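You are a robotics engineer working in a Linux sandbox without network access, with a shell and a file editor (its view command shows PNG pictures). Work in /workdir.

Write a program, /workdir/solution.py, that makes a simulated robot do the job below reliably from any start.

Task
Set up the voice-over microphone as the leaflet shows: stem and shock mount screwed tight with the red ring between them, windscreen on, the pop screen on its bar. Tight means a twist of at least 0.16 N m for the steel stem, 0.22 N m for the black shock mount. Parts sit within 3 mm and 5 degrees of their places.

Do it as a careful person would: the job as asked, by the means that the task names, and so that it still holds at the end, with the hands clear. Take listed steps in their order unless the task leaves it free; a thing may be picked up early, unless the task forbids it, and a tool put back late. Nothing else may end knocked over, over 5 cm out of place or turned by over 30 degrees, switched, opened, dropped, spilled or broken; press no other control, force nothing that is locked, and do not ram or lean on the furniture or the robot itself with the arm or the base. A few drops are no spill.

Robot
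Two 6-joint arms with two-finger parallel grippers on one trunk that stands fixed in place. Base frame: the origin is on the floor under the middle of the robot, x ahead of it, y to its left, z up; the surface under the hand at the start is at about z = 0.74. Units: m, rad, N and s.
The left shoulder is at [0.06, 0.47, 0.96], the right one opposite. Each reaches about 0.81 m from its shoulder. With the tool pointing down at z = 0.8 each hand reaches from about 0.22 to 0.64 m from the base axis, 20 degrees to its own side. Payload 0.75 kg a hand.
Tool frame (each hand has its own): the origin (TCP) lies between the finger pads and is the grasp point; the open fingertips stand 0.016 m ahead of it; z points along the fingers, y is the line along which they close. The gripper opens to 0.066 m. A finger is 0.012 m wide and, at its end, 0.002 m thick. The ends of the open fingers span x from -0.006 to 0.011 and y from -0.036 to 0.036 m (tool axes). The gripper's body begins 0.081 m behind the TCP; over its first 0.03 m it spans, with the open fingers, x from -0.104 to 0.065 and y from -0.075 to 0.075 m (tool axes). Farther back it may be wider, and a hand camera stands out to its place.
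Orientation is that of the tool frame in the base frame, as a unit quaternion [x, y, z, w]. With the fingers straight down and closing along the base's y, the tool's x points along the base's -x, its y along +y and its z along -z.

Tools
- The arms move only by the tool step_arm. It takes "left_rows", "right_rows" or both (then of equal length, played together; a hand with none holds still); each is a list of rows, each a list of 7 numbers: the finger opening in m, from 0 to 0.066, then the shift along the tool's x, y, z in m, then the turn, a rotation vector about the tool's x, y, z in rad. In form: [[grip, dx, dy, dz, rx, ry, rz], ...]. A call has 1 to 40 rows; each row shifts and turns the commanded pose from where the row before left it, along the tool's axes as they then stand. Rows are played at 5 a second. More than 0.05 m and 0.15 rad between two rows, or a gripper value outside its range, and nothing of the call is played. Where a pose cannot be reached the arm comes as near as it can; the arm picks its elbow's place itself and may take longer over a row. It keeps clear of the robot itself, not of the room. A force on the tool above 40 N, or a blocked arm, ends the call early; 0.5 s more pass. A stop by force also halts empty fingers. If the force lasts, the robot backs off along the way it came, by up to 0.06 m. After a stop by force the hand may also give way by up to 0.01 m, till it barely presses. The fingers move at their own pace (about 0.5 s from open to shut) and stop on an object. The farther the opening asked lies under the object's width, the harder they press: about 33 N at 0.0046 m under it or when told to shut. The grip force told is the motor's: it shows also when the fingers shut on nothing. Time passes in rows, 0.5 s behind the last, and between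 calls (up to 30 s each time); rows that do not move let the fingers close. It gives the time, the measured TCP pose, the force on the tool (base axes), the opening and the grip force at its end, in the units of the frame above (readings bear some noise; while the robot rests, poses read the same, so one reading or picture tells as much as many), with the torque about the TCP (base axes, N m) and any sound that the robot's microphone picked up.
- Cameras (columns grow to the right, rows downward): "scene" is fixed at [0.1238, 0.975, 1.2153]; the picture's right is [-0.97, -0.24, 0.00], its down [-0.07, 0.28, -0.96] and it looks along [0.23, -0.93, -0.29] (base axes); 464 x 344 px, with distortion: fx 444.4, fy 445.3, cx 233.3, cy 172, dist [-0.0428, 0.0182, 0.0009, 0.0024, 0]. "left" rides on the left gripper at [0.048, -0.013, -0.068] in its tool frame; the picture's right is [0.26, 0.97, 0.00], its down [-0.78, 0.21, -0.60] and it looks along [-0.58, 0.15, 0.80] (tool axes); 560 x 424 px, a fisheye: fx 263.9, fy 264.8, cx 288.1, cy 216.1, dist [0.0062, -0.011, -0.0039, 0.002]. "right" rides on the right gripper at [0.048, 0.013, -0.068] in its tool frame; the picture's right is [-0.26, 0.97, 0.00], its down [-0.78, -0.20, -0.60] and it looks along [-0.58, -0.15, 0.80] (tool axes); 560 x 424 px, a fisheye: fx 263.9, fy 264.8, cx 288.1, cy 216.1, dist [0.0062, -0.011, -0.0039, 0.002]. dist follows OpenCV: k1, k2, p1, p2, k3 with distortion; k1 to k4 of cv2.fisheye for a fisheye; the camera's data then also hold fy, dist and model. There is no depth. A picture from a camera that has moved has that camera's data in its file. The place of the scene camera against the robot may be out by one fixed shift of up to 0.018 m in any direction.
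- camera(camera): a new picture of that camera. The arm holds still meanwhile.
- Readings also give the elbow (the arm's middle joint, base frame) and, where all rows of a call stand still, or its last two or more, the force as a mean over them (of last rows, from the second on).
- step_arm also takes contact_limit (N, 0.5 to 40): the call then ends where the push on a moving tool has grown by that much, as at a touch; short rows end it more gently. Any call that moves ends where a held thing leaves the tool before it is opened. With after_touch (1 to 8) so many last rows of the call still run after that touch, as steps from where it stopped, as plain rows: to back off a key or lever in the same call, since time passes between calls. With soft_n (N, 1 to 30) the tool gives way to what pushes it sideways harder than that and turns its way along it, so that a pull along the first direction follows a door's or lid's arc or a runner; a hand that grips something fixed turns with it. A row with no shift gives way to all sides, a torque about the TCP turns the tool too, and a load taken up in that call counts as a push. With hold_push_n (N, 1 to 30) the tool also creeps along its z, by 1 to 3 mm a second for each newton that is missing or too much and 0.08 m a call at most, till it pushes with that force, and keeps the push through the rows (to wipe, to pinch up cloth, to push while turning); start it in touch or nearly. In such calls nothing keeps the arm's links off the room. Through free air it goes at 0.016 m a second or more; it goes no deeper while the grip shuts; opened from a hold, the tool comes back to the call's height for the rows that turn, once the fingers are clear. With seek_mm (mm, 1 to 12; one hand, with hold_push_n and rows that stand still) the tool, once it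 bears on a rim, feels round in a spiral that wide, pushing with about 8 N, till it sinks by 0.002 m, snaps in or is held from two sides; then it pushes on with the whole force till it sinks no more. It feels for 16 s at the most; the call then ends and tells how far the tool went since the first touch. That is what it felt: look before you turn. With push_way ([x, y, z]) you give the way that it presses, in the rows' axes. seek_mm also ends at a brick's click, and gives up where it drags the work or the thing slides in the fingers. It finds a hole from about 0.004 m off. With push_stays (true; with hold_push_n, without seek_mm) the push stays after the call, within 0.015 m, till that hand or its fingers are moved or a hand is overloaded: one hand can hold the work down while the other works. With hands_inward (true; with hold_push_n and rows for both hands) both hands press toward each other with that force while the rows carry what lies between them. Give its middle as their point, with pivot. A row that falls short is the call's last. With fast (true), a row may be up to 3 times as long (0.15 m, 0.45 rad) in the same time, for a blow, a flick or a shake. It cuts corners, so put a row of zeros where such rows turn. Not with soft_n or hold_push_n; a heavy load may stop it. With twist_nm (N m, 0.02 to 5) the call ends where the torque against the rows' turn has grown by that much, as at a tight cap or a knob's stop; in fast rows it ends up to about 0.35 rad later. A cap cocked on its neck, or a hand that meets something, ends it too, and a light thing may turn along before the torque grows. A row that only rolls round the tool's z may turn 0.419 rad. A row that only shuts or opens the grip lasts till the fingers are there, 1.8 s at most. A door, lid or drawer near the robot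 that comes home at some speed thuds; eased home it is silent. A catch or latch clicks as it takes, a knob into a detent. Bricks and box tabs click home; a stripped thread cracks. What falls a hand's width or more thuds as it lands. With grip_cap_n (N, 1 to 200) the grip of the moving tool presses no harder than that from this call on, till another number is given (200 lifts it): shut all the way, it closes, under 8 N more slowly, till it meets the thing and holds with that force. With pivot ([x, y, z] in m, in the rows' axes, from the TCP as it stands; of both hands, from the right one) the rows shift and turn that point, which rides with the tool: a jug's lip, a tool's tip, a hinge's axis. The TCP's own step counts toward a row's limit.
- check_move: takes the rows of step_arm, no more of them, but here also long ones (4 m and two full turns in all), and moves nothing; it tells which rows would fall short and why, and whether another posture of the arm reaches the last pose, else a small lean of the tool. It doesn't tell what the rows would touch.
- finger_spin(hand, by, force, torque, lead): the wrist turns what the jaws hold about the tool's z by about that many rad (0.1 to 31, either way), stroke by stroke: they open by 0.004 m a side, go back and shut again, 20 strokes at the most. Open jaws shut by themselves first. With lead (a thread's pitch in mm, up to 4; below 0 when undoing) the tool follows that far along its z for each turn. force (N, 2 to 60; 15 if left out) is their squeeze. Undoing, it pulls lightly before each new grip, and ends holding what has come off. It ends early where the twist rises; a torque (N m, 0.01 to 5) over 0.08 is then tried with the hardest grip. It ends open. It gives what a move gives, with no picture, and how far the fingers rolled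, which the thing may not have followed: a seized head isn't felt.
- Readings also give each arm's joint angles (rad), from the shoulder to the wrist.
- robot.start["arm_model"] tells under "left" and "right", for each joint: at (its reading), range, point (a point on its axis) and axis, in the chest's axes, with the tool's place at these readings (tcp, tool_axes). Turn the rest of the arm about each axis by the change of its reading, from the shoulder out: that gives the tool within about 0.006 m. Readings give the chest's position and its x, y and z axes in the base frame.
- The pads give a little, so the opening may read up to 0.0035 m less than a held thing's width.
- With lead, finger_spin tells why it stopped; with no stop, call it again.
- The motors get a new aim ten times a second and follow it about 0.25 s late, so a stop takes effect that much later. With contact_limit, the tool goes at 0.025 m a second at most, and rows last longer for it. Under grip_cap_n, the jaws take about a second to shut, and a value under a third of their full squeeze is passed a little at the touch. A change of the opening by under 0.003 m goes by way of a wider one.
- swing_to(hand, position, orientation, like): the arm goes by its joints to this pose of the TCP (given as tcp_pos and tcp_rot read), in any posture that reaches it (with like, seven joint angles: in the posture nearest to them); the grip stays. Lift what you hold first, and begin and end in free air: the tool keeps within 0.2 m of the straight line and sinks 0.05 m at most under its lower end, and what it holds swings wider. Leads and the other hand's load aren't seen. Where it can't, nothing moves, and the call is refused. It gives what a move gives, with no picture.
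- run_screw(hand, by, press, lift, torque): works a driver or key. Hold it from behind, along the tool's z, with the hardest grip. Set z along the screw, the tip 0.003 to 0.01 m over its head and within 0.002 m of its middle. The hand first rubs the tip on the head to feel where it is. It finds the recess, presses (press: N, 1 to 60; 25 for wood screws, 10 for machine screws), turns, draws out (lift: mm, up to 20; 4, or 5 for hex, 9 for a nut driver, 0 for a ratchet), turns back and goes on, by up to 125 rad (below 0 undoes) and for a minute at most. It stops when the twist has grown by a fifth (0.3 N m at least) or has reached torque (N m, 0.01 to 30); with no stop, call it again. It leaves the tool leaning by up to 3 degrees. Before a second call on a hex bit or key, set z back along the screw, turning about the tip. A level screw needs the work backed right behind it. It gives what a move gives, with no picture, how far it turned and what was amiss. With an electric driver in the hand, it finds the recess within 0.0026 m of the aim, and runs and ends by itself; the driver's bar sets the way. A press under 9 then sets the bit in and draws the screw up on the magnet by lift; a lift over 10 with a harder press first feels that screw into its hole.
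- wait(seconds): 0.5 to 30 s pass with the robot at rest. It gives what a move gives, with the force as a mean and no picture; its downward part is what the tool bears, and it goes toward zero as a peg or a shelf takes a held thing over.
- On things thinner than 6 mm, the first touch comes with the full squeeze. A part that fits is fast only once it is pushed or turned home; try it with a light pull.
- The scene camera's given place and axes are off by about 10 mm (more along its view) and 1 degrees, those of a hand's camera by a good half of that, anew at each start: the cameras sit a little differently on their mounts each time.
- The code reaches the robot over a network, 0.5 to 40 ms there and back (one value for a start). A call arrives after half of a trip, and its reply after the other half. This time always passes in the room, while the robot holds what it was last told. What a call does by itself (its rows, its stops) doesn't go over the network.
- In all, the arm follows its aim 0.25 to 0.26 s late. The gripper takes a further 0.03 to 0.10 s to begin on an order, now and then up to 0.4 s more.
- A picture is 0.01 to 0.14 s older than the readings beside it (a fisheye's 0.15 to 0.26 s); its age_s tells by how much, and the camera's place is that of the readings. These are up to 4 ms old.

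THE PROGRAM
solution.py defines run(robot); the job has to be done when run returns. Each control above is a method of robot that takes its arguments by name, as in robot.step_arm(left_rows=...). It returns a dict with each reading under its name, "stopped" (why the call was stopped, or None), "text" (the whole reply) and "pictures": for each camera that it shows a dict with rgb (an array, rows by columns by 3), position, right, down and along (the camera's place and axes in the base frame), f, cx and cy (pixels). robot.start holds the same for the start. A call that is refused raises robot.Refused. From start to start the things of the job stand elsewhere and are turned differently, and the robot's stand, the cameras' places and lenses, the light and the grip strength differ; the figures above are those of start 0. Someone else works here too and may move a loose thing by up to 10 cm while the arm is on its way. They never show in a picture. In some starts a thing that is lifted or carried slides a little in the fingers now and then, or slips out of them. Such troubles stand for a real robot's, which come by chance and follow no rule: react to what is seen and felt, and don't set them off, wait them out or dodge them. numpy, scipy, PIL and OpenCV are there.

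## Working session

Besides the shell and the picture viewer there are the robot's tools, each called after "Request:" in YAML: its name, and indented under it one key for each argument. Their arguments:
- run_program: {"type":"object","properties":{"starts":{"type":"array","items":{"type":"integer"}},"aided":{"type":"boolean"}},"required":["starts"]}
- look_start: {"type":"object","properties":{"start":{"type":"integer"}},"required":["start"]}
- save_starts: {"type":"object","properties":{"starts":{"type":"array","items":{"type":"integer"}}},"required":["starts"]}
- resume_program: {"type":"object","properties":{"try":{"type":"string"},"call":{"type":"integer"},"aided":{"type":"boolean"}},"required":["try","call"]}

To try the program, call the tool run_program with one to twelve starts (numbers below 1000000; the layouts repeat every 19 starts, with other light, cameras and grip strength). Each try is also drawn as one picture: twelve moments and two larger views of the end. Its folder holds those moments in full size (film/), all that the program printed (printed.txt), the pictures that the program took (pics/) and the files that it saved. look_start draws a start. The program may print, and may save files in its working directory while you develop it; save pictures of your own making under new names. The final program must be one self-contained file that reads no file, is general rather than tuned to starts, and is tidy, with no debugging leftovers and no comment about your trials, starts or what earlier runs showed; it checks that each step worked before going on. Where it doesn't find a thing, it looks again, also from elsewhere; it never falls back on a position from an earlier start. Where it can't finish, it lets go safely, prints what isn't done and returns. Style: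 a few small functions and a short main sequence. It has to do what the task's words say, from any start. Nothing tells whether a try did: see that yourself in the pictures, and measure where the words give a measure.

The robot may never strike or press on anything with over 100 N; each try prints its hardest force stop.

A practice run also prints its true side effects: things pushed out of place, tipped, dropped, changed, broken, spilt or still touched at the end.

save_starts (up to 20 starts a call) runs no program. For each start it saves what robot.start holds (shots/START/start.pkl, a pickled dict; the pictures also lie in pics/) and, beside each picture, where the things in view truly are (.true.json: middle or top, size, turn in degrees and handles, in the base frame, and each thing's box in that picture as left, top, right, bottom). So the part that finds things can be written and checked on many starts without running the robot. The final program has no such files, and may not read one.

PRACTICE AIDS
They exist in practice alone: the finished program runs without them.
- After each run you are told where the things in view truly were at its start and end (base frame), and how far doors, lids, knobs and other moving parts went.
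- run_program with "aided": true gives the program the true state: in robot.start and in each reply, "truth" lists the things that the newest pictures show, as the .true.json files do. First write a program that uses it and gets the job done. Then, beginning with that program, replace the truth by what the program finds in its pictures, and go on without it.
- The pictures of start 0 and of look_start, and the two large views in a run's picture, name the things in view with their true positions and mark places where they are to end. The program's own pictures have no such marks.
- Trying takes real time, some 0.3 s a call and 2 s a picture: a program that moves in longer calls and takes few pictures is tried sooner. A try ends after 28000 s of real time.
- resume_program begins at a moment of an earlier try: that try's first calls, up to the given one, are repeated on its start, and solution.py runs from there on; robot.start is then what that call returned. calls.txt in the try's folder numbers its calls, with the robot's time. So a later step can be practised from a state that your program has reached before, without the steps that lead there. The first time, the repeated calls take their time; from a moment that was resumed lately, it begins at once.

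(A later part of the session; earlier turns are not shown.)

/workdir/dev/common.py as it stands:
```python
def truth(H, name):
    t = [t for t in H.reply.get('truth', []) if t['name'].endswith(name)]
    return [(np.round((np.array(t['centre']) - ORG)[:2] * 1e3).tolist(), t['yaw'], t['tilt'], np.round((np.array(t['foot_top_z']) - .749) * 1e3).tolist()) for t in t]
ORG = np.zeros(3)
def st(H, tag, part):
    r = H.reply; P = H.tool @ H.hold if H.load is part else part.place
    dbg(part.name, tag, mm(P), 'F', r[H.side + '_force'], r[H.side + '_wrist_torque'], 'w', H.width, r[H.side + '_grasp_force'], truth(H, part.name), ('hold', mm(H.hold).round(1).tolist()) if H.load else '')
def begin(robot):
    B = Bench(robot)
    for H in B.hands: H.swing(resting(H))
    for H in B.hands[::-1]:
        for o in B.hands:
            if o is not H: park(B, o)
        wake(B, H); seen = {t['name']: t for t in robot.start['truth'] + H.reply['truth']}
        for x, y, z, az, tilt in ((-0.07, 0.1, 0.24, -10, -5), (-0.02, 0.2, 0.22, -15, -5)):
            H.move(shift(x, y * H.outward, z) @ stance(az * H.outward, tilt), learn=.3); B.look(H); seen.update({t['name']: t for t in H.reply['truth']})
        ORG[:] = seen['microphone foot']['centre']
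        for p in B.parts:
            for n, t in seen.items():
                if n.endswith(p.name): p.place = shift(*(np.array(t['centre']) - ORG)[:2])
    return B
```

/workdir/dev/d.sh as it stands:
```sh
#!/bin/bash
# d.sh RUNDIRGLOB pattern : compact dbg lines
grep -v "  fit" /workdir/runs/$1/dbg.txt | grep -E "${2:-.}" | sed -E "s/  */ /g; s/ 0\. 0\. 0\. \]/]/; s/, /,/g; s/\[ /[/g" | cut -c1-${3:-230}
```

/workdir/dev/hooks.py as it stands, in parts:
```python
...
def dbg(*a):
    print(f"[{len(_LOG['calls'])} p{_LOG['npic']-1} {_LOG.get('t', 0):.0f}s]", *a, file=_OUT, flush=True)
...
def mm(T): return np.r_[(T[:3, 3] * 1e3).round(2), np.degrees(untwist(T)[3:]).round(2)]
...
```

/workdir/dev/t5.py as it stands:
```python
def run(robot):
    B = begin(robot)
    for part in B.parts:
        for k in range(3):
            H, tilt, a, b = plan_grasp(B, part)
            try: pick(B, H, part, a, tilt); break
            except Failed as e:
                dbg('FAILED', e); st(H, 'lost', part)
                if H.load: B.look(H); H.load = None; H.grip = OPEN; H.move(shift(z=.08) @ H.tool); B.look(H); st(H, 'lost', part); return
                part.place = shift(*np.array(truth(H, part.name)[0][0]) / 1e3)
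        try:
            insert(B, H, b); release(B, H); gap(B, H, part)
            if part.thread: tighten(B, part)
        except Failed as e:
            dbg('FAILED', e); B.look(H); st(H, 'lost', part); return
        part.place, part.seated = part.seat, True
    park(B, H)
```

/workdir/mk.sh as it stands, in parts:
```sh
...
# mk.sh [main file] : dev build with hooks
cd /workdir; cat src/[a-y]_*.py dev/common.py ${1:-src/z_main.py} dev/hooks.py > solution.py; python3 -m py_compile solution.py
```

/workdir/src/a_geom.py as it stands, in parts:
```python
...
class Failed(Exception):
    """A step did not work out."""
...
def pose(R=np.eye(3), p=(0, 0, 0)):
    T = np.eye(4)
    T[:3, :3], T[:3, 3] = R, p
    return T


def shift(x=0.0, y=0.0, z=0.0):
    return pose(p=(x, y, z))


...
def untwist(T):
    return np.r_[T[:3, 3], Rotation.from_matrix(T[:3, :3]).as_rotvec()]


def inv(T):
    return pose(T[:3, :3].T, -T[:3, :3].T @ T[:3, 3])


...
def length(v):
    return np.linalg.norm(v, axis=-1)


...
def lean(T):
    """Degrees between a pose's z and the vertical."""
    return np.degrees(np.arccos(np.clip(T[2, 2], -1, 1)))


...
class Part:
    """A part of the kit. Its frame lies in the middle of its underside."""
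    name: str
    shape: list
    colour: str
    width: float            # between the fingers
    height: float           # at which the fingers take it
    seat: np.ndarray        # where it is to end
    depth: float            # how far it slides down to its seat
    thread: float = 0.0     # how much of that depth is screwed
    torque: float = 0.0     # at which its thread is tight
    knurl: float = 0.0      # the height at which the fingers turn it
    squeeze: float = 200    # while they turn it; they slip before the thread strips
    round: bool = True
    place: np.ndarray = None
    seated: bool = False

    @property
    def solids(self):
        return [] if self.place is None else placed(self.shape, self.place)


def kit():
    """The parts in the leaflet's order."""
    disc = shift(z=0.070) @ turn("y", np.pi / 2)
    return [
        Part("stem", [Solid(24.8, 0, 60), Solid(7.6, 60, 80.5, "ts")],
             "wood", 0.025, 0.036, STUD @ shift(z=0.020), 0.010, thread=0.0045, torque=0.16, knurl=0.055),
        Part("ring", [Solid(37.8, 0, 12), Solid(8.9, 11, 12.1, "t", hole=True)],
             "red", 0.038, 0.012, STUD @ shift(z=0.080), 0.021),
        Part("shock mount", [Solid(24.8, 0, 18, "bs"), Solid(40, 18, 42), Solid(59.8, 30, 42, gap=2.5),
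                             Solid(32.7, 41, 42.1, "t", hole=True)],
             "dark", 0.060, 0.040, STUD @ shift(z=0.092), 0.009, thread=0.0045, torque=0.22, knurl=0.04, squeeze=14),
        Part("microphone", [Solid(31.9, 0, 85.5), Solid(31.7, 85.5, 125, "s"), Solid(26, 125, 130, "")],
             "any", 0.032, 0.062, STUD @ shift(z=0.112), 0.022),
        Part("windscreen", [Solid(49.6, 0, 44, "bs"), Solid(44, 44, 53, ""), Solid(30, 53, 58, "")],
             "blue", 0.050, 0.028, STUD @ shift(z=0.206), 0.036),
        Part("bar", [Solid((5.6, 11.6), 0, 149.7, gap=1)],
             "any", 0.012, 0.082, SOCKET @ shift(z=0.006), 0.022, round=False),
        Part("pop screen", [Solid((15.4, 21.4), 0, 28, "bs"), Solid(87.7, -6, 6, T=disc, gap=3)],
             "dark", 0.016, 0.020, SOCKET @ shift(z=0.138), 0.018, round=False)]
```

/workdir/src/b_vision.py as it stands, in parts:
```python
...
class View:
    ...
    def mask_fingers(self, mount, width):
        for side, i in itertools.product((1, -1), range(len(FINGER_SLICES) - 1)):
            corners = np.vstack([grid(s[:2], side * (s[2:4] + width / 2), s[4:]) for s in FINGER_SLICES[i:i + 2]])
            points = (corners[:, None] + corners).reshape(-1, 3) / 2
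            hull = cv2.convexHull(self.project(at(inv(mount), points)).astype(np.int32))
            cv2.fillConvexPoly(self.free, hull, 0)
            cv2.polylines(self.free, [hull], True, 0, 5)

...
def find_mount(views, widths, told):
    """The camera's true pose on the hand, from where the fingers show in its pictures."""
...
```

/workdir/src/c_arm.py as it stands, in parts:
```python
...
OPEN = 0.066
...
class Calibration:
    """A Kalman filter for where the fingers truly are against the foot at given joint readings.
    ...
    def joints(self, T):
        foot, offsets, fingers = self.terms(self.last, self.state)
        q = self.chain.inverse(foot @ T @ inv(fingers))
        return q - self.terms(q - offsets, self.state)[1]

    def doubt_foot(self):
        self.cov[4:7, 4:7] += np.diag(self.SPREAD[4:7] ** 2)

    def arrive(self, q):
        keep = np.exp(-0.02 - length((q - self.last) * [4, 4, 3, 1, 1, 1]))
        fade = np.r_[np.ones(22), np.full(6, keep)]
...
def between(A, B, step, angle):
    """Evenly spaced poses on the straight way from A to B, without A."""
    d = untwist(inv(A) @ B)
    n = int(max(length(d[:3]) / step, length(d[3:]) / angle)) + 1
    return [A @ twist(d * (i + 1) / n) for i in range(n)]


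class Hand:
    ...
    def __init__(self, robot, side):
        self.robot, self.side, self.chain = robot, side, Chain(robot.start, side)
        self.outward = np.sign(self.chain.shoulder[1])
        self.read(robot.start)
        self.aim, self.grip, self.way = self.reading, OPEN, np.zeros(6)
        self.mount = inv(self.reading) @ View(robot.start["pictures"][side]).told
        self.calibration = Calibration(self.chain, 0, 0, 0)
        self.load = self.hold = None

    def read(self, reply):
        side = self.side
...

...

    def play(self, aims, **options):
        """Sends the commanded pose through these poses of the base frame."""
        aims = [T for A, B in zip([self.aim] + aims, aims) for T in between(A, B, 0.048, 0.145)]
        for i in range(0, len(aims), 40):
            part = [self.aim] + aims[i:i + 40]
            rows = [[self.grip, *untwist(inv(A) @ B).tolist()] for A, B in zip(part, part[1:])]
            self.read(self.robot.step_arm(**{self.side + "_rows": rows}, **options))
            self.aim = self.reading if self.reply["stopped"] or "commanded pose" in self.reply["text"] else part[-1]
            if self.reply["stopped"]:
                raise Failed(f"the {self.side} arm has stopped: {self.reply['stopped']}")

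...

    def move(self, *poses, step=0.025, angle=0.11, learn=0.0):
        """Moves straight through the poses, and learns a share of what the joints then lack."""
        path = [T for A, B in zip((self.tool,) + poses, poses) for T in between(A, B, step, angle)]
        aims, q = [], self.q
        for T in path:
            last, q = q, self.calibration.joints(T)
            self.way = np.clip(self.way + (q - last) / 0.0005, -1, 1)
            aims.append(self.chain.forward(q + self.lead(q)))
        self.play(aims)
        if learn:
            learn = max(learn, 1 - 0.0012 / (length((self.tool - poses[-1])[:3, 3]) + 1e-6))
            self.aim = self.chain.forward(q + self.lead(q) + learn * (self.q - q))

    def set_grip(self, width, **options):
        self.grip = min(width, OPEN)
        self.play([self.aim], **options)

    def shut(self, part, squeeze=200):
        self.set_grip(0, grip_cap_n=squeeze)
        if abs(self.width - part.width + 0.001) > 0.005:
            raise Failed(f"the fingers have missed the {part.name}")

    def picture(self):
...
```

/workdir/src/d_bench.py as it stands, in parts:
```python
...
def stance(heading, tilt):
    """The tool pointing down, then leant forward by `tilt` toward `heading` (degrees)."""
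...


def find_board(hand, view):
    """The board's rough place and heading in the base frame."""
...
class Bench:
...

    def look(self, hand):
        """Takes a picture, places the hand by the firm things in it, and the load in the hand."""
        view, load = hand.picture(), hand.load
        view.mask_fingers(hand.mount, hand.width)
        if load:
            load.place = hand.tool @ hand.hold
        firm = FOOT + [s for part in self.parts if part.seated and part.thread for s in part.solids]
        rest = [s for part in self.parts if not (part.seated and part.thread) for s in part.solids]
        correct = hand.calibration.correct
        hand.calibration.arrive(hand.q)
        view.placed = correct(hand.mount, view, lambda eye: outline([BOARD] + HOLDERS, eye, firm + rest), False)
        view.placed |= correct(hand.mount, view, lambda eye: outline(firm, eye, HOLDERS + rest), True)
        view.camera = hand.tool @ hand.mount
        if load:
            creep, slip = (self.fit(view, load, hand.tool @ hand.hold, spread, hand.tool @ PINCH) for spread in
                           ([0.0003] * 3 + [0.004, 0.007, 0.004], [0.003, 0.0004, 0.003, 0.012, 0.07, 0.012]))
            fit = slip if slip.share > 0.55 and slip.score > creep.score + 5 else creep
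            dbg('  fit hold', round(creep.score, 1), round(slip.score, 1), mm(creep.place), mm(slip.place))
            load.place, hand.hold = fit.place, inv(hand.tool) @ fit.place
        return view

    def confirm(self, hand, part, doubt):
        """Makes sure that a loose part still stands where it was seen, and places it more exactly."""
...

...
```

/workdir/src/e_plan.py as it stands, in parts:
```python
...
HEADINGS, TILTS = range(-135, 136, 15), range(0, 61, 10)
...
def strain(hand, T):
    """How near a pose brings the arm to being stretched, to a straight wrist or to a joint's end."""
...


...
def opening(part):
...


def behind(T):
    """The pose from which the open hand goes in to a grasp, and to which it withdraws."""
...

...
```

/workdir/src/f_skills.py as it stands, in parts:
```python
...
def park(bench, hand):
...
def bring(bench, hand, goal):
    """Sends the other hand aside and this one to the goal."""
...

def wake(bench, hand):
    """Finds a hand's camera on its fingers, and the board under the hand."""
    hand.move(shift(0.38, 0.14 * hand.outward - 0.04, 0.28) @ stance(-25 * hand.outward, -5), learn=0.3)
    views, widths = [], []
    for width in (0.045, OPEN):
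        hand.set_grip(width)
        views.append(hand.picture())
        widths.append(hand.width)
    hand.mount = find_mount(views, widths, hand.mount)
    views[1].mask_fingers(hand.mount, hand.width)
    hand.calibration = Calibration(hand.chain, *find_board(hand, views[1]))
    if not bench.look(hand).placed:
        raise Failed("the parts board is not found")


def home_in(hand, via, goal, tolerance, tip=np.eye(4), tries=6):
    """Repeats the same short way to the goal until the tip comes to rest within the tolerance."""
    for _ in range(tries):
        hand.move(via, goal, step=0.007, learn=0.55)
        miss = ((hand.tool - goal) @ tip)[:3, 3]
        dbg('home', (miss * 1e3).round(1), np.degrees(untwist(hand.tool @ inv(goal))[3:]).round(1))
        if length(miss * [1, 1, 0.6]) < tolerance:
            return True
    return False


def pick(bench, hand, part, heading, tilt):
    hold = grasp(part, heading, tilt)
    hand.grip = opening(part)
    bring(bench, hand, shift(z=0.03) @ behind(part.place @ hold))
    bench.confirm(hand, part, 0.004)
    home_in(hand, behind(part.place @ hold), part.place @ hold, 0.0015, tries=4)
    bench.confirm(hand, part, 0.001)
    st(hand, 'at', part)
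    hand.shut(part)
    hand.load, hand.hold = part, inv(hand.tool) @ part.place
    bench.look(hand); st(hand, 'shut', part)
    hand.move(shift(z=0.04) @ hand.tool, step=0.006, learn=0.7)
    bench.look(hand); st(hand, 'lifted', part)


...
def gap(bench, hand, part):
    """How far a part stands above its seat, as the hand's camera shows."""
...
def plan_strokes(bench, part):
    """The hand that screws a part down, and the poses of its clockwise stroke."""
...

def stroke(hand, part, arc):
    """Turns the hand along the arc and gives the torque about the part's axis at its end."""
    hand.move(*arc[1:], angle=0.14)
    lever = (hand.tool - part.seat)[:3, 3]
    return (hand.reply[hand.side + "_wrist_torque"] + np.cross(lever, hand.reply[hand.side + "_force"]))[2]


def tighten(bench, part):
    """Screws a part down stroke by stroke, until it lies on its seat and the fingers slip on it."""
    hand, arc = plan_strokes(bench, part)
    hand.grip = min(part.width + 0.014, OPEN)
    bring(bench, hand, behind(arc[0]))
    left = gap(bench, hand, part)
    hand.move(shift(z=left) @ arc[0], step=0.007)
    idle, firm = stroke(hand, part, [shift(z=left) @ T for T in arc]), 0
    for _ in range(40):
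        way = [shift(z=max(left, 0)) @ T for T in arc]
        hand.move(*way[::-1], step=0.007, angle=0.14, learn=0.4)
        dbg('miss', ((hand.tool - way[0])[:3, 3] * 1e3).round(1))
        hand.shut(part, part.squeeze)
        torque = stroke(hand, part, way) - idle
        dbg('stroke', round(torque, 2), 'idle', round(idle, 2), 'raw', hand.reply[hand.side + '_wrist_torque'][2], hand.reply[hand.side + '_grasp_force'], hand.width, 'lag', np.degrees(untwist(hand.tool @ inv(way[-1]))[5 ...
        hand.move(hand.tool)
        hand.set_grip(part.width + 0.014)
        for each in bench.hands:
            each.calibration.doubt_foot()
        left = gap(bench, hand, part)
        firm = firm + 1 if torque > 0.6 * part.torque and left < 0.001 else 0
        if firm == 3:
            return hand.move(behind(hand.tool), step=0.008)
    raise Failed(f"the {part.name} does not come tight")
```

View /workdir/runs/015_start28/film.png

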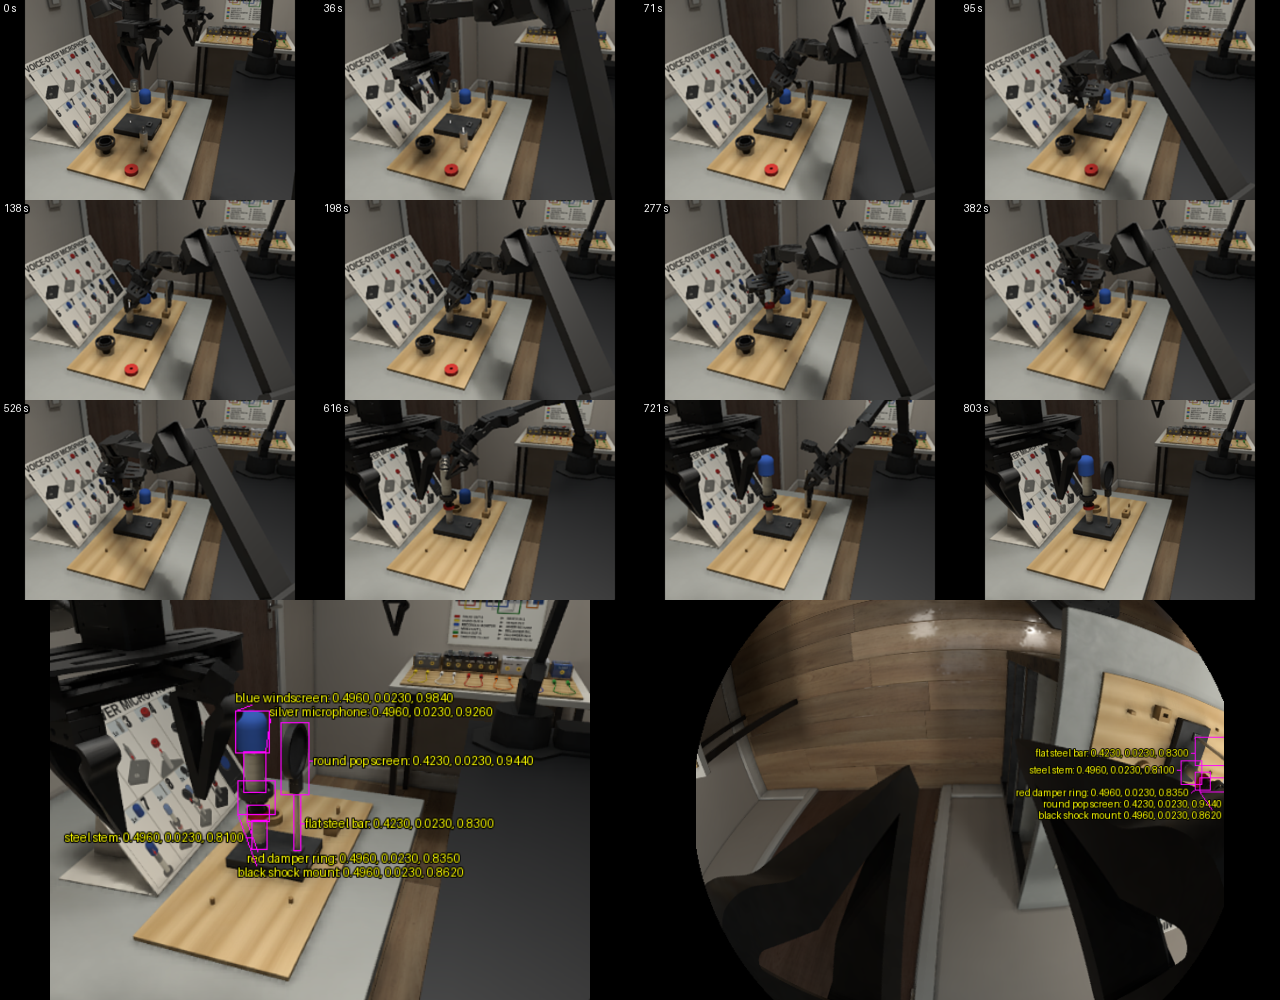

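```bash
cd /workdir
python3 - <<'E'
s=open('src/f_skills.py').read()
a=s.index('def stroke(')
s=s[:a]+'''def torque(hand, part):
    """The torque on the hand about a part's axis."""
    lever = (hand.tool - part.seat)[:3, 3]
    return (hand.reply[hand.side + "_wrist_torque"] + np.cross(lever, hand.reply[hand.side + "_force"]))[2]


def feel_stroke(hand, part, arc):
    """Turns along the arc in small steps and yields the torque after each."""
    for T in [T for A, B in zip(arc, arc[1:]) for T in between(A, B, 1, 0.07)]:
        hand.move(T, onward=True)
        yield torque(hand, part)


def snug(hand, part, arc, idle):
    """Turns until the part resists with its torque for a long way or with far more; False if it does not."""
    felt = [0] * 10
    for twisted, friction in zip(feel_stroke(hand, part, arc), idle):
        felt.append(twisted - friction)
        dbg('  snug', round(felt[-1], 2), truth(hand, part.name))
        if felt[-1] > 0.45 or np.mean(felt[-10:]) > part.torque:
            return True
    return False


def tighten(bench, part):
    """Screws a part down stroke by stroke, until it lies on its seat and has proved tight twice."""
    hand, arc = plan_strokes(bench, part)
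    hand.grip = opening(part)
    bring(bench, hand, behind(arc[0]))
    left, firm = gap(bench, hand, part), 0
    hand.move(shift(z=left) @ arc[0], step=0.007, learn=0.4)
    idle = list(feel_stroke(hand, part, [shift(z=left) @ T for T in arc]))
    for _ in range(40):
        way = [shift(z=max(left, 0)) @ T for T in arc]
        hand.move(*way[::-1], step=0.007, angle=0.14, learn=0.4)
        dbg('miss', ((hand.tool - way[0])[:3, 3] * 1e3).round(1))
        if length((hand.tool - way[0])[:3, 3]) > 0.0025:
            home_in(hand, way[1], way[0], 0.002)
        hand.shut(part)
        if left > 0.001:
            hand.move(*way[1:], angle=0.14)
        else:
            firm = firm + 1 if snug(hand, part, way, idle) else 0
            dbg('firm', firm, truth(hand, 'stem'), truth(hand, 'foot'))
        hand.move(hand.tool)
        hand.set_grip(opening(part))
        bench.doubt_foot()
        left = gap(bench, hand, part)
        if firm == 2:
            return hand.move(behind(hand.tool), step=0.008)
    raise Failed(f"the {part.name} does not come tight")


'''
s=s.replace('''        hand.move(*way[::-1], step=0.007, angle=0.14, learn=0.4)
''','''        reached = np.argmin([length(untwist(inv(T) @ hand.tool)) for T in way])
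        hand.move(*way[reached::-1], step=0.007, angle=0.14, learn=0.4)
''')
a=s.index('def wake('); b=s.index('def home_in(')
s=s[:a]+'''def viewpoint(hand, x, y, distance=0.24):
    """An easy pose from which a hand looks down at a spot of the board."""
    poses = [shift(x, y) @ stance(heading, tilt) @ shift(z=-distance) for heading in HEADINGS for tilt in TILTS]
    return min(poses, key=lambda T: strain(hand, T) + (180 - lean(T)) / 30 - T[1, 1])


def wake(bench, hand):
    """Finds a hand's camera on its fingers, and the board under the hand."""
    hand.move(shift(0.38, 0.14 * hand.outward - 0.04, 0.28) @ stance(-25 * hand.outward, -5), learn=0.3)
    views, widths = [], []
    for width in (0.045, OPEN):
        hand.set_grip(width)
        views.append(hand.picture())
        widths.append(hand.width)
    hand.mount = find_mount(views, widths, hand.mount)
    views[1].mask_fingers(hand.mount, hand.width)
    hand.calibration = Calibration(hand.chain, *find_board(hand, views[1]))
    if not bench.look(hand).placed:
        raise Failed("the parts board is not found")


'''+s[b:]
s=s.replace('''    home_in(hand, behind(part.place @ hold), part.place @ hold, 0.0015, tries=4)
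    bench.confirm(hand, part, 0.001)
''','''    hand.move(behind(part.place @ hold), step=0.007)
    bench.confirm(hand, part, 0.001)
    for _ in range(4):
        arrived = home_in(hand, behind(part.place @ hold), part.place @ hold, 0.0015, tries=1)
        bench.confirm(hand, part, 0.001)
        if arrived:
            break
''')
open('src/f_skills.py','w').write(s)

s=open('src/a_geom.py').read()
s=s.replace('''    squeeze: float = 200    # while they turn it; they slip before the thread strips
''','').replace(', squeeze=14','')
open('src/a_geom.py','w').write(s)

s=open('src/c_arm.py').read()
s=s.replace('''def shut(self, part, squeeze=200):
        self.set_grip(0, grip_cap_n=squeeze)''','''def shut(self, part):
        self.set_grip(0)''').replace('width, **options):','width):').replace('[self.aim], **options)','[self.aim])').replace('aims, **options):','aims):').replace('rows}, **options)','rows})')
s=s.replace('''learn=0.0):
        """Moves straight through the poses, and learns a share of what the joints then lack."""
        path = [T for A, B in zip((self.tool,) + poses, poses) for T in between(A, B, step, angle)]
        aims, q = [], self.q
        for T in path:
''','''learn=0.0, onward=False):
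        """Moves straight through the poses, and learns a share of what the joints then lack.

        The way begins where the hand is or, if it goes `onward`, where it was last sent.
        """
        start, self.goal = self.goal if onward else self.tool, poses[-1]
        aims, q = [], self.calibration.joints(start)
        for T in [T for A, B in zip((start,) + poses, poses) for T in between(A, B, step, angle)]:
''').replace('self.load = self.hold = None','self.load = self.hold = self.goal = None')
open('src/c_arm.py','w').write(s)

s=open('src/d_bench.py').read()
s=s.replace('''    def look(self''','''    def doubt_foot(self):
        for hand in self.hands:
            hand.calibration.doubt_foot()

    def look(self''')
open('src/d_bench.py','w').write(s)

s=open('dev/common.py').read()
a=s.index("        for x, y, z, az"); b=s.index("        ORG[:]")
s=s[:a]+'''        for x, y in ((-0.05, 0.08), (0.02, 0.16), (-0.06, 0.22)):
            H.move(viewpoint(H, x, y * H.outward), learn=.3); B.look(H); dbg('view', mm(H.tool)[:3], 180 - lean(H.tool), H.q); seen.update({t['name']: t for t in H.reply['truth']})
'''+s[b:]
open('dev/common.py','w').write(s)
s=open('dev/t5.py').read()
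s=s.replace('''    park(B, H)
''','''    if PRESS:
        for part, top in ((B.parts[4], .058), (B.parts[6], .114)):
            H, T = min(((h, part.seat @ shift(z=top) @ stance(a, t) @ shift(-.003, 0, -.017)) for h in B.hands for a in HEADINGS for t in TILTS), key=lambda o: strain(*o) + (180 - lean(o[1])) / 30)
            H.set_grip(.008); bring(B, H, shift(z=.04) @ T); B.look(H); H.move(shift(z=.003) @ T, step=.005, learn=.6)
            for k in range(6):
                H.move(shift(z=-.003 * k) @ T @ pose(p=inv(T)[:3, :3] @ ((T - H.tool)[:3, 3] * [1, 1, 0])), step=.002); st(H, 'press', part)
            H.move(shift(z=.04) @ T, step=.005); st(H, 'pressed', part)
    park(B, H)
PRESS = False
''')
open('dev/t5.py','w').write(s)
E
./mk.sh dev/t5.py
```

```text
(no output)
```

Request:
run_program:
  starts: [29,30,31,33,35,37]
  aided: true

```text
start 29: the program ran to its end; ended at 830 s after 746 calls; force stops 0; side effects: mic body is still touched; picture: runs/016_start29/film.png
truly, at the start (base frame, m): red damper ring middle [0.445, 0.11, 0.755], turned -90.0 degrees; silver microphone middle [0.575, -0.195, 0.814], turned -90.0 degrees; blue windscreen middle [0.565, -0.275, 0.778], turned -90.0 degrees; flat steel bar middle [0.445, -0.19, 0.824], turned -90.0 degrees; round pop screen middle [0.455, -0.265, 0.806], turned -90.0 degrees; steel stem middle [0.445, 0.03, 0.789], turned -90.0 degrees; black shock mount middle [0.56, 0.07, 0.77], turned -90.0 degrees; microphone foot middle [0.515, -0.08, 0.764], turned -90.0 degrees; microphone parts board middle [0.515, -0.08, 0.755], turned -90.0 degrees
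truly, at the end (base frame, m): red damper ring middle [0.548, -0.08, 0.835], turned -121.0 degrees; silver microphone middle [0.549, -0.078, 0.967], turned -91.0 degrees; blue windscreen middle [0.566, -0.274, 0.778], turned -90.0 degrees; flat steel bar middle [0.446, -0.189, 0.824], turned -90.0 degrees; round pop screen middle [0.456, -0.264, 0.806], turned -90.0 degrees; steel stem middle [0.548, -0.08, 0.81], turned 89.0 degrees; black shock mount middle [0.548, -0.08, 0.862], turned 70.0 degrees; microphone foot middle [0.518, -0.079, 0.764], turned -91.0 degrees; microphone parts board middle [0.516, -0.079, 0.755], turned -90.0 degrees; microphone leaflet middle [0.762, -0.15, 0.873], turned -86.0 degrees; silver sleeve middle [0.595, 0.495, 0.792], turned -90.0 degrees; silver sleeve middle [0.595, 0.55, 0.792], turned -90.0 degrees; black thumb nut middle [0.595, 0.435, 0.757], turned -90.0 degrees; silver sleeve middle [0.66, 0.495, 0.792], turned -90.0 degrees; silver sleeve middle [0.66, 0.55, 0.792], turned -90.0 degrees; black thumb nut middle [0.655, 0.435, 0.757], turned -90.0 degrees

start 30: the program ran to its end; ended at 703 s after 598 calls; force stops 0; side effects: none; picture: runs/016_start30/film.png
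truly, at the start (base frame, m): red damper ring middle [0.305, 0.048, 0.755], turned -118.0 degrees; silver microphone middle [0.425, -0.245, 0.814], turned -90.0 degrees; blue windscreen middle [0.415, -0.325, 0.778], turned -90.0 degrees; flat steel bar middle [0.295, -0.24, 0.824], turned -90.0 degrees; round pop screen middle [0.305, -0.315, 0.806], turned -90.0 degrees; steel stem middle [0.315, -0.034, 0.789], turned -73.0 degrees; black shock mount middle [0.41, 0.02, 0.77], turned -90.0 degrees; microphone foot middle [0.365, -0.13, 0.764], turned -90.0 degrees; microphone parts board middle [0.365, -0.13, 0.755], turned -90.0 degrees; microphone leaflet middle [0.689, -0.215, 0.873], turned -92.0 degrees; black thumb nut middle [0.445, 0.385, 0.757], turned -90.0 degrees
truly, at the end (base frame, m): red damper ring middle [0.397, -0.129, 0.835], turned -110.0 degrees; silver microphone middle [0.396, -0.128, 0.926], turned -90.0 degrees; blue windscreen middle [0.396, -0.128, 0.984], turned -89.0 degrees; flat steel bar middle [0.326, -0.129, 0.83], turned -91.0 degrees; round pop screen middle [0.33, -0.129, 0.944], turned -91.0 degrees; steel stem middle [0.396, -0.129, 0.81], turned 106.0 degrees; black shock mount middle [0.396, -0.129, 0.862], turned 74.0 degrees; microphone foot middle [0.366, -0.129, 0.764], turned -90.0 degrees; microphone parts board middle [0.366, -0.129, 0.755], turned -90.0 degrees; silver sleeve middle [0.445, 0.445, 0.792], turned -90.0 degrees; silver sleeve middle [0.445, 0.5, 0.792], turned -90.0 degrees; silver sleeve middle [0.51, 0.445, 0.792], turned -90.0 degrees; silver sleeve middle [0.51, 0.5, 0.792], turned -90.0 degrees; black thumb nut middle [0.445, 0.385, 0.757], turned -90.0 degrees; black thumb nut middle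 [0.505, 0.385, 0.757], turned -90.0 degrees; white dust filter middle [0.625, 0.435, 0.802], turned -90.0 degrees

start 31: the program ran to its end; ended at 755 s after 674 calls; force stops 0; side effects: mic body is still touched; picture: runs/016_start31/film.png
truly, at the start (base frame, m): red damper ring middle [0.337, 0.129, 0.755], turned -100.0 degrees; silver microphone middle [0.475, -0.195, 0.814], turned -90.0 degrees; blue windscreen middle [0.452, -0.257, 0.778], turned -84.0 degrees; flat steel bar middle [0.345, -0.19, 0.824], turned -90.0 degrees; round pop screen middle [0.355, -0.265, 0.806], turned -90.0 degrees; steel stem middle [0.345, 0.03, 0.789], turned -90.0 degrees; black shock mount middle [0.46, 0.07, 0.77], turned -90.0 degrees; microphone foot middle [0.415, -0.08, 0.764], turned -90.0 degrees; microphone parts board middle [0.415, -0.08, 0.755], turned -90.0 degrees; microphone leaflet middle [0.661, -0.113, 0.873], turned -87.0 degrees
truly, at the end (base frame, m): red damper ring middle [0.447, -0.078, 0.835], turned -100.0 degrees; silver microphone middle [0.449, -0.076, 0.97], turned -90.0 degrees; blue windscreen middle [0.453, -0.256, 0.778], turned -84.0 degrees; flat steel bar middle [0.346, -0.189, 0.824], turned -90.0 degrees; round pop screen middle [0.356, -0.264, 0.806], turned -90.0 degrees; steel stem middle [0.448, -0.079, 0.81], turned 89.0 degrees; black shock mount middle [0.448, -0.079, 0.862], turned 44.0 degrees; microphone foot middle [0.418, -0.078, 0.764], turned -91.0 degrees; microphone parts board middle [0.416, -0.079, 0.755], turned -90.0 degrees; microphone leaflet middle [0.661, -0.113, 0.873], turned -87.0 degrees; silver sleeve middle [0.495, 0.495, 0.792], turned -90.0 degrees; silver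 sleeve middle [0.495, 0.55, 0.792], turned -90.0 degrees; black thumb nut middle [0.495, 0.435, 0.757], turned -90.0 degrees; silver sleeve middle [0.56, 0.495, 0.792], turned -90.0 degrees; silver sleeve middle [0.56, 0.55, 0.792], turned -90.0 degrees; black thumb nut middle [0.555, 0.435, 0.757], turned -90.0 degrees

start 33: the program ran to its end; ended at 195 s after 188 calls; force stops 0; side effects: mic stem is still touched; picture: runs/016_start33/film.png
truly, at the start (base frame, m): red damper ring middle [0.445, 0.21, 0.755], turned -90.0 degrees; silver microphone middle [0.575, -0.095, 0.814], turned -90.0 degrees; blue windscreen middle [0.576, -0.177, 0.778], turned -63.0 degrees; flat steel bar middle [0.445, -0.09, 0.824], turned -90.0 degrees; round pop screen middle [0.455, -0.165, 0.806], turned -90.0 degrees; steel stem middle [0.445, 0.13, 0.789], turned -90.0 degrees; black shock mount middle [0.568, 0.186, 0.77], turned -23.0 degrees; microphone foot middle [0.515, 0.02, 0.764], turned -90.0 degrees; microphone parts board middle [0.515, 0.02, 0.755], turned -90.0 degrees
truly, at the end (base frame, m): red damper ring middle [0.445, 0.21, 0.755], turned -90.0 degrees; silver microphone middle [0.575, -0.095, 0.814], turned -90.0 degrees; blue windscreen middle [0.576, -0.177, 0.778], turned -63.0 degrees; flat steel bar middle [0.445, -0.09, 0.824], turned -90.0 degrees; round pop screen middle [0.455, -0.165, 0.806], turned -90.0 degrees; steel stem middle [0.55, 0.013, 0.847], turned -56.0 degrees; black shock mount middle [0.568, 0.186, 0.77], turned -23.0 degrees; microphone foot middle [0.515, 0.02, 0.764], turned -90.0 degrees; microphone parts board middle [0.515, 0.02, 0.755], turned -90.0 degrees; microphone leaflet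 middle [0.797, -0.06, 0.873], turned -89.0 degrees

start 35: the program crashed; ended at 61 s after 52 calls; force stops 0; side effects: none; picture: runs/016_start35/film.png
truly, at the start (base frame, m): red damper ring middle [0.395, 0.16, 0.755], turned -90.0 degrees; silver microphone middle [0.525, -0.145, 0.814], turned -90.0 degrees; blue windscreen middle [0.513, -0.206, 0.778], turned 170.0 degrees; flat steel bar middle [0.395, -0.14, 0.824], turned -90.0 degrees; round pop screen middle [0.405, -0.215, 0.806], turned -90.0 degrees; steel stem middle [0.395, 0.08, 0.789], turned -90.0 degrees; black shock mount middle [0.51, 0.12, 0.77], turned -90.0 degrees; microphone foot middle [0.465, -0.03, 0.764], turned -90.0 degrees; microphone parts board middle [0.465, -0.03, 0.755], turned -90.0 degrees; microphone leaflet middle [0.716, -0.072, 0.873], turned -87.0 degrees
truly, at the end (base frame, m): red damper ring middle [0.395, 0.16, 0.755], turned -90.0 degrees; silver microphone middle [0.525, -0.145, 0.814], turned -90.0 degrees; blue windscreen middle [0.513, -0.206, 0.778], turned 170.0 degrees; flat steel bar middle [0.395, -0.14, 0.824], turned -90.0 degrees; round pop screen middle [0.405, -0.215, 0.806], turned -90.0 degrees; steel stem middle [0.395, 0.08, 0.789], turned -90.0 degrees; black shock mount middle [0.51, 0.12, 0.77], turned -90.0 degrees; microphone foot middle [0.465, -0.03, 0.764], turned -90.0 degrees; microphone parts board middle [0.465, -0.03, 0.755], turned -90.0 degrees; silver sleeve middle [0.545, 0.545, 0.792], turned -90.0 degrees; microphone leaflet middle [0.716, -0.072, 0.873], turned -87.0 degrees; black thumb nut middle [0.545, 0.485, 0.757], turned -90.0 degrees; silver sleeve middle [0.545, 0.6, 0.792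], turned -90.0 degrees; silver sleeve middle [0.61, 0.545, 0.792], turned -90.0 degrees; black thumb nut middle [0.605, 0.485, 0.757], turned -90.0 degrees; silver sleeve middle [0.61, 0.6, 0.792], turned -90.0 degrees
Traceback (most recent call last):
  File "solution.py", line 993, in run
    _run0(_Proxy(robot))
    ~~~~~^^^^^^^^^^^^^^^
  File "solution.py", line 945, in run
    insert(B, H, b); release(B, H); gap(B, H, part)
    ~~~~~~^^^^^^^^^
  File "solution.py", line 815, in insert
    bring(bench, hand, over(hand, heading, part.depth + 0.025))
                                           ^^^^^^^^^^
AttributeError: 'NoneType' object has no attribute 'depth'

start 37: the program ran to its end; ended at 932 s after 827 calls; force stops 0; side effects: none; picture: runs/016_start37/film.png
truly, at the start (base frame, m): red damper ring middle [0.457, 0.129, 0.755], turned -79.0 degrees; silver microphone middle [0.575, -0.145, 0.814], turned -90.0 degrees; blue windscreen middle [0.565, -0.225, 0.778], turned -90.0 degrees; flat steel bar middle [0.445, -0.14, 0.824], turned -90.0 degrees; round pop screen middle [0.455, -0.215, 0.806], turned -90.0 degrees; steel stem middle [0.445, 0.08, 0.789], turned -90.0 degrees; black shock mount middle [0.56, 0.12, 0.77], turned -90.0 degrees; microphone foot middle [0.515, -0.03, 0.764], turned -90.0 degrees; microphone parts board middle [0.515, -0.03, 0.755], turned -90.0 degrees
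truly, at the end (base frame, m): red damper ring middle [0.544, -0.032, 0.835], turned -48.0 degrees; silver microphone middle [0.544, -0.031, 0.926], turned -107.0 degrees; blue windscreen middle [0.545, -0.032, 0.984], turned -134.0 degrees; flat steel bar middle [0.472, -0.031, 0.83], turned -91.0 degrees; round pop screen middle [0.472, -0.031, 0.944], turned -91.0 degrees; steel stem middle [0.544, -0.032, 0.81], turned 89.0 degrees; black shock mount middle [0.544, -0.032, 0.862], turned 85.0 degrees; silver sleeve middle [0.595, 0.545, 0.792], turned -90.0 degrees; black thumb nut middle [0.595, 0.485, 0.757], turned -90.0 degrees; silver sleeve middle [0.595, 0.6, 0.792], turned -90.0 degrees; silver sleeve middle [0.66, 0.545, 0.792], turned -90.0 degrees
```

```bash
cd /workdir && cat > dev/e.sh <<'E'
#!/bin/bash
# e.sh RUN n : the n lines before the first failure
grep -m1 -B${2:-8} -A${3:-0} "FAILED" /workdir/runs/$1/dbg.txt | grep -v "fit correct" | sed -E "s/  */ /g; s/ 0\. 0\. 0\. \]/]/; s/, /,/g; s/\[ /[/g; s/ F \[[^]]*\] \[[^]]*\]//" | cut -c1-200
E
chmod +x dev/e.sh; for s in 29 31 33 35; do echo == $s; dev/e.sh 016_start$s 14; done; for s in 29 31; do dev/d.sh 016_start$s "plan|microphone" 220 | sed -E "s/ F \[[^]]*\] \[[^]]*\]//" | head -10; done;  dev/d.sh 016_start33 "plan|stem" 220 | sed -E "s/ F \[[^]]*\] \[[^]]*\]//" | head -10
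```

```text
== 29
[330 p46 355s] ring gap [30.44 0.48 80.01] w 0.0577 0.0 [([30.0,0.0],-120.0,0,[80.0,92.0])] 
[330 p46 355s] plan shock mount 3.41 left [60,-15,-30]
[330 p46 355s] travel right 0.41 [9.6 -5.01 132.8 ] [-147.08 -374.76 332.19] [-147.08 -374.76 332.19]
[331 p46 360s] travel left 0.34 [-163.57 529.57 332.51] [17.17 157.46 105.1 ] [17.17 157.46 105.1 ]
[334 p47 367s] fit fit:shock mount share 0.92 n 206 |u| 0.7 d [-1.4 2.4 0.]
[337 p48 370s] fit fit:shock mount share 0.85 n 284 |u| 0.3 d [0.2 -0.2 0.]
[338 p48 372s] home [0.6 -0.5 0. ] [-0.3 0. -0.1]
[340 p49 373s] fit fit:shock mount share 0.42 n 266 |u| 0.1 d [-0.1 0.1 0.]
[340 p49 373s] FAILED the shock mount is no longer where it was
== 31
[662 p76 743s] home [-0.9 -0.4 -0.1] [-0.1 -0.1 0. ]
[663 p76 744s] slide [-0.26 0.02 -2.21] [-1.5,-0.1,2.6]
[664 p76 745s] slide [-0.19 0.15 -5.9 ] [-1.4,-0.8,2.6]
[665 p76 746s] feed [-0.37 -0.23 12.09] [-0.5,0.8,2.3]
[666 p76 747s] feed [-0.13 0.3 8.08] [-0.8,-0.8,2.0]
[667 p76 748s] feed [-0.04 0.12 4.08] [-0.2,-1.5,4.2]
[668 p76 749s] feed [0.69 0.52 3.99] [-2.3,-2.2,8.7]
[669 p76 750s] feed [1.46 1.36 4.02] [-0.1,-1.8,12.0]
[671 p77 751s] fit fit:microphone share 0.73 n 56 |u| 1.0 d [-0.2 0. -0.2 1. 4.9 -0.5]
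[671 p77 751s] fit fit:microphone share 0.98 n 58 |u| 0.6 d [-0. 0. -0.1 0.6 39. -0.3]
[671 p77 751s] fit hold 20.5 34.5 [31.02 1.34 115.79 0.32 -0.32 0.3 ] [29.68 0.02 115.74 -1.05 1.07 0.3 ]
[671 p77 751s] microphone fed [29.68 0.02 115.74 -1.05 1.07 0.3 ] w 0.031 33.1 [([34.0,3.0],-90.0,2,[112.0,243.0])] ('hold',[34.4,-0.1,59.6,57.8,-139.6,-15.9])
[672 p77 754s] FAILED the microphone does not go into its seat
== 33
[172 p23 180s] slide [0.26 -1.02 -0.65] [-13.1,10.7,1.4]
[173 p23 181s] slide [1.34 -1.12 -1.06] [2.5,-3.2,4.7]
[174 p23 182s] slide [1.57 -1.08 -1.06] [0.2,-0.2,5.0]
[175 p23 183s] slide [1.87 -1.67 -1.07] [7.0,-6.7,5.2]
[176 p23 184s] slide [1.68 -1.45 -0.96] [-3.1,2.7,2.8]
[177 p23 185s] slide [1.09 -1.24 -0.96] [-11.8,10.9,2.3]
[178 p23 186s] slide [2.27 -1.19 -1.16] [-13.1,10.8,1.0]
[179 p23 186s] slide [2.74 -1.63 -1.27] [6.0,-5.8,5.6]
[180 p23 188s] slide [1.34 0.31 -1.17] [14.9,-13.3,-4.7]
[181 p23 188s] slide [0.06 0.23 -1.07] [6.0,-5.7,-5.5]
[182 p23 189s] slide [0.18 -0.48 -1.06] [-11.1,11.3,2.5]
[183 p23 190s] slide [1.36 -2.56 -1.16] [-12.7,11.9,1.7]
[184 p23 191s] slide [2.34 -3.92 -1.05] [-11.9,10.5,1.6]
[185 p23 192s] slide [2.41 -2.11 -0.96] [14.4,-13.3,-4.5]
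[186 p23 194s] FAILED the stem does not go into its seat
== 35
[36 p10 38s] view [-19.37 174.87 235.59] 10.066349234359933 [0.72929986 0.43924984 1.21835306 -0.09507483 1.36417315 0.5241349 ]
[39 p11 41s] view [-59.09 218.63 238.4 ] 0.21226296143328227 [0.67689917 0.33494222 1.36202664 -0.00413595 1.47560569 0.44874964]
[39 p11 41s] plan stem 0.96 right [20,60,45]
[39 p11 41s] travel left 0.72 [-59.09 218.63 238.4 ] [-107.82 478.1 330.37] [-107.82 478.1 330.37]
[40 p11 45s] travel right 0.41 [-116.83 -407.37 329.07] [-74.58 102.07 134.92] [-74.58 102.07 114.92]
[43 p12 52s] fit fit:stem share 0.50 n 121 |u| 2.5 d [9.7 -2. 0.]
[46 p13 54s] fit fit:stem share 0.43 n 120 |u| 0.9 d [0.8 -0.5 0.]
[46 p13 54s] FAILED the stem is no longer where it was
[39 p11 42s] plan stem 0.75 right [20,45,45]
[295 p38 317s] plan ring 1.96 right [40,45,15]
[330 p46 355s] plan shock mount 3.41 left [60,-15,-30]
[340 p49 373s] plan shock mount 3.26 left [60,-60,-60]
[592 p74 663s] plan microphone 1.26 right [30,45,45]
[604 p78 678s] microphone at [60.73 -113.77 0.] w 0.0521 0.1 [([60.0,-115.0],-90.0,0,[0.0,130.0])] 
[607 p79 680s] microphone shut [61.69 -113.2 3.16 0.25 -0.6 -0.05] w 0.0312 33.1 [([61.0,-114.0],-90.0,0,[0.0,130.0])] ('hold',[32.9,-0.4,61.6,58.1,-140.5,-15.9])
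[610 p80 683s] microphone lifted [59.39 -114.87 37.07 -0.35 0.09 -0.15] w 0.0312 33.1 [([59.0,-115.0],-90.0,0,[34.0,164.0])] ('hold',[33.5,-0.4,61.3,58.0,-140.1,-16.0])
[613 p81 687s] microphone over [27.45 1.49 161.54 -0.22 0.37 0.39] w 0.0312 32.5 [([30.0,1.0],-90.0,0,[158.0,288.0])] ('hold',[33.7,-0.3,61.2,57.9,-140.0,-16.0])
[625 p82 700s] microphone fed [30.26 0.35 115.57 -0.79 0.91 -0.12] w 0.0312 33.0 [([33.0,1.0],-90.0,2,[112.0,243.0])] ('hold',[34.9,-0.3,60.3,57.3,-138.4,-16.7])
[39 p11 41s] plan stem 0.41 right [10,60,60]
[287 p30 313s] plan ring 1.18 right [30,60,60]
[327 p39 359s] plan shock mount 1.88 right [30,60,45]
[538 p59 605s] plan microphone 1.18 right [20,45,45]
[550 p63 622s] microphone at [60.76 -113.9 0.] w 0.0521 0.1 [([61.0,-114.0],-90.0,0,[0.0,130.0])] 
[553 p64 624s] microphone shut [61.83 -113.52 2.86 -0.1 -0.04 0.07] w 0.031 33.2 [([62.0,-114.0],-90.0,0,[0.0,130.0])] ('hold',[25.0,-0.1,64.9,61.7,-148.8,-11.0])
[556 p65 628s] microphone lifted [59.61 -113.65 39.96 -0.23 0.34 0.54] w 0.031 32.5 [([60.0,-114.0],-90.0,0,[37.0,167.0])] ('hold',[24.9,-0.1,64.9,61.7,-148.8,-11.0])
[559 p66 632s] microphone over [27.59 -0.92 156.2 -0.34 0.08 -0.31] w 0.031 33.0 [([30.0,0.0],-90.0,0,[153.0,283.0])] ('hold',[25.1,-0.1,64.9,61.7,-148.7,-11.1])
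[568 p67 640s] microphone fed [30.9 0.42 115.51 0.04 0.02 -0.37] w 0.031 33.0 [([33.0,1.0],-90.0,0,[112.0,242.0])] ('hold',[25.2,-0.2,64.5,61.5,-148.3,-11.4])
[571 p68 644s] microphone over [30.16 -0.92 157.86 -1.04 1.18 -0.3 ] w 0.031 33.3 [([33.0,0.0],-90.0,1,[155.0,285.0])] ('hold',[26.5,-0.1,64.7,61.1,-147.3,-11.9])
[39 p11 40s] plan stem 1.65 left [30,-75,-45]
[48 p14 52s] stem at [-70.25 110.86 0.] w 0.0451 0.1 [([-70.0,110.0],-90.0,0,[0.0,81.0])] 
[51 p15 54s] stem shut [-69.98 110.2 -0.46 0.31 0.41 -0.04] w 0.0241 33.2 [([-70.0,109.0],-90.0,0,[0.0,81.0])] ('hold',[22.3,-0.2,42.4,-93.9,-121.5,25.0])
[54 p16 57s] stem lifted [-71.64 110.15 36.27 0.53 0.51 -0.15] w 0.0241 32.6 [([-71.0,109.0],-90.0,0,[37.0,118.0])] ('hold',[22.2,-0.2,42.5,-93.9,-121.6,25.2])
[57 p17 62s] stem over [23.92 1.76 48.57 0.68 0.47 29.93] w 0.0241 32.9 [([24.0,-4.0],-58.0,0,[49.0,131.0])] ('hold',[22.8,-0.1,43.9,-93.8,-121.4,25.4])
[77 p18 82s] stem over [33.83 -0.74 56.69 -0.8 -0.14 30.34] w 0.0241 33.6 [([34.0,-6.0],-57.0,1,[57.0,139.0])] ('hold',[23.7,-0.1,43.1,-93.5,-121.1,25.8])
[96 p19 102s] stem over [32.32 -1.82 54.09 2.18 1.02 30.36] w 0.0241 32.3 [([33.0,-9.0],-57.0,2,[55.0,137.0])] ('hold',[24.9,-0.0,42.4,-91.8,-118.9,28.1])
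[114 p20 120s] stem over [29.07 -1.31 55.57 0.83 0.13 29.85] w 0.0241 33.4 [([30.0,-7.0],-57.0,1,[56.0,138.0])] ('hold',[25.7,-0.0,41.7,-91.2,-118.2,29.1])
[132 p21 138s] stem over [34.06 -2.42 54.87 -0.2 -0.22 29.55] w 0.0241 33.0 [([34.0,-8.0],-57.0,0,[56.0,137.0])] ('hold',[25.8,0.0,41.7,-91.1,-118.2,29.2])
[151 p22 158s] stem over [32.34 -3.65 54.62 -0.26 -0.05 29.68] w 0.0241 32.8 [([33.0,-9.0],-57.0,0,[55.0,137.0])] ('hold',[26.0,0.0,41.6,-91.0,-118.0,29.3])
```

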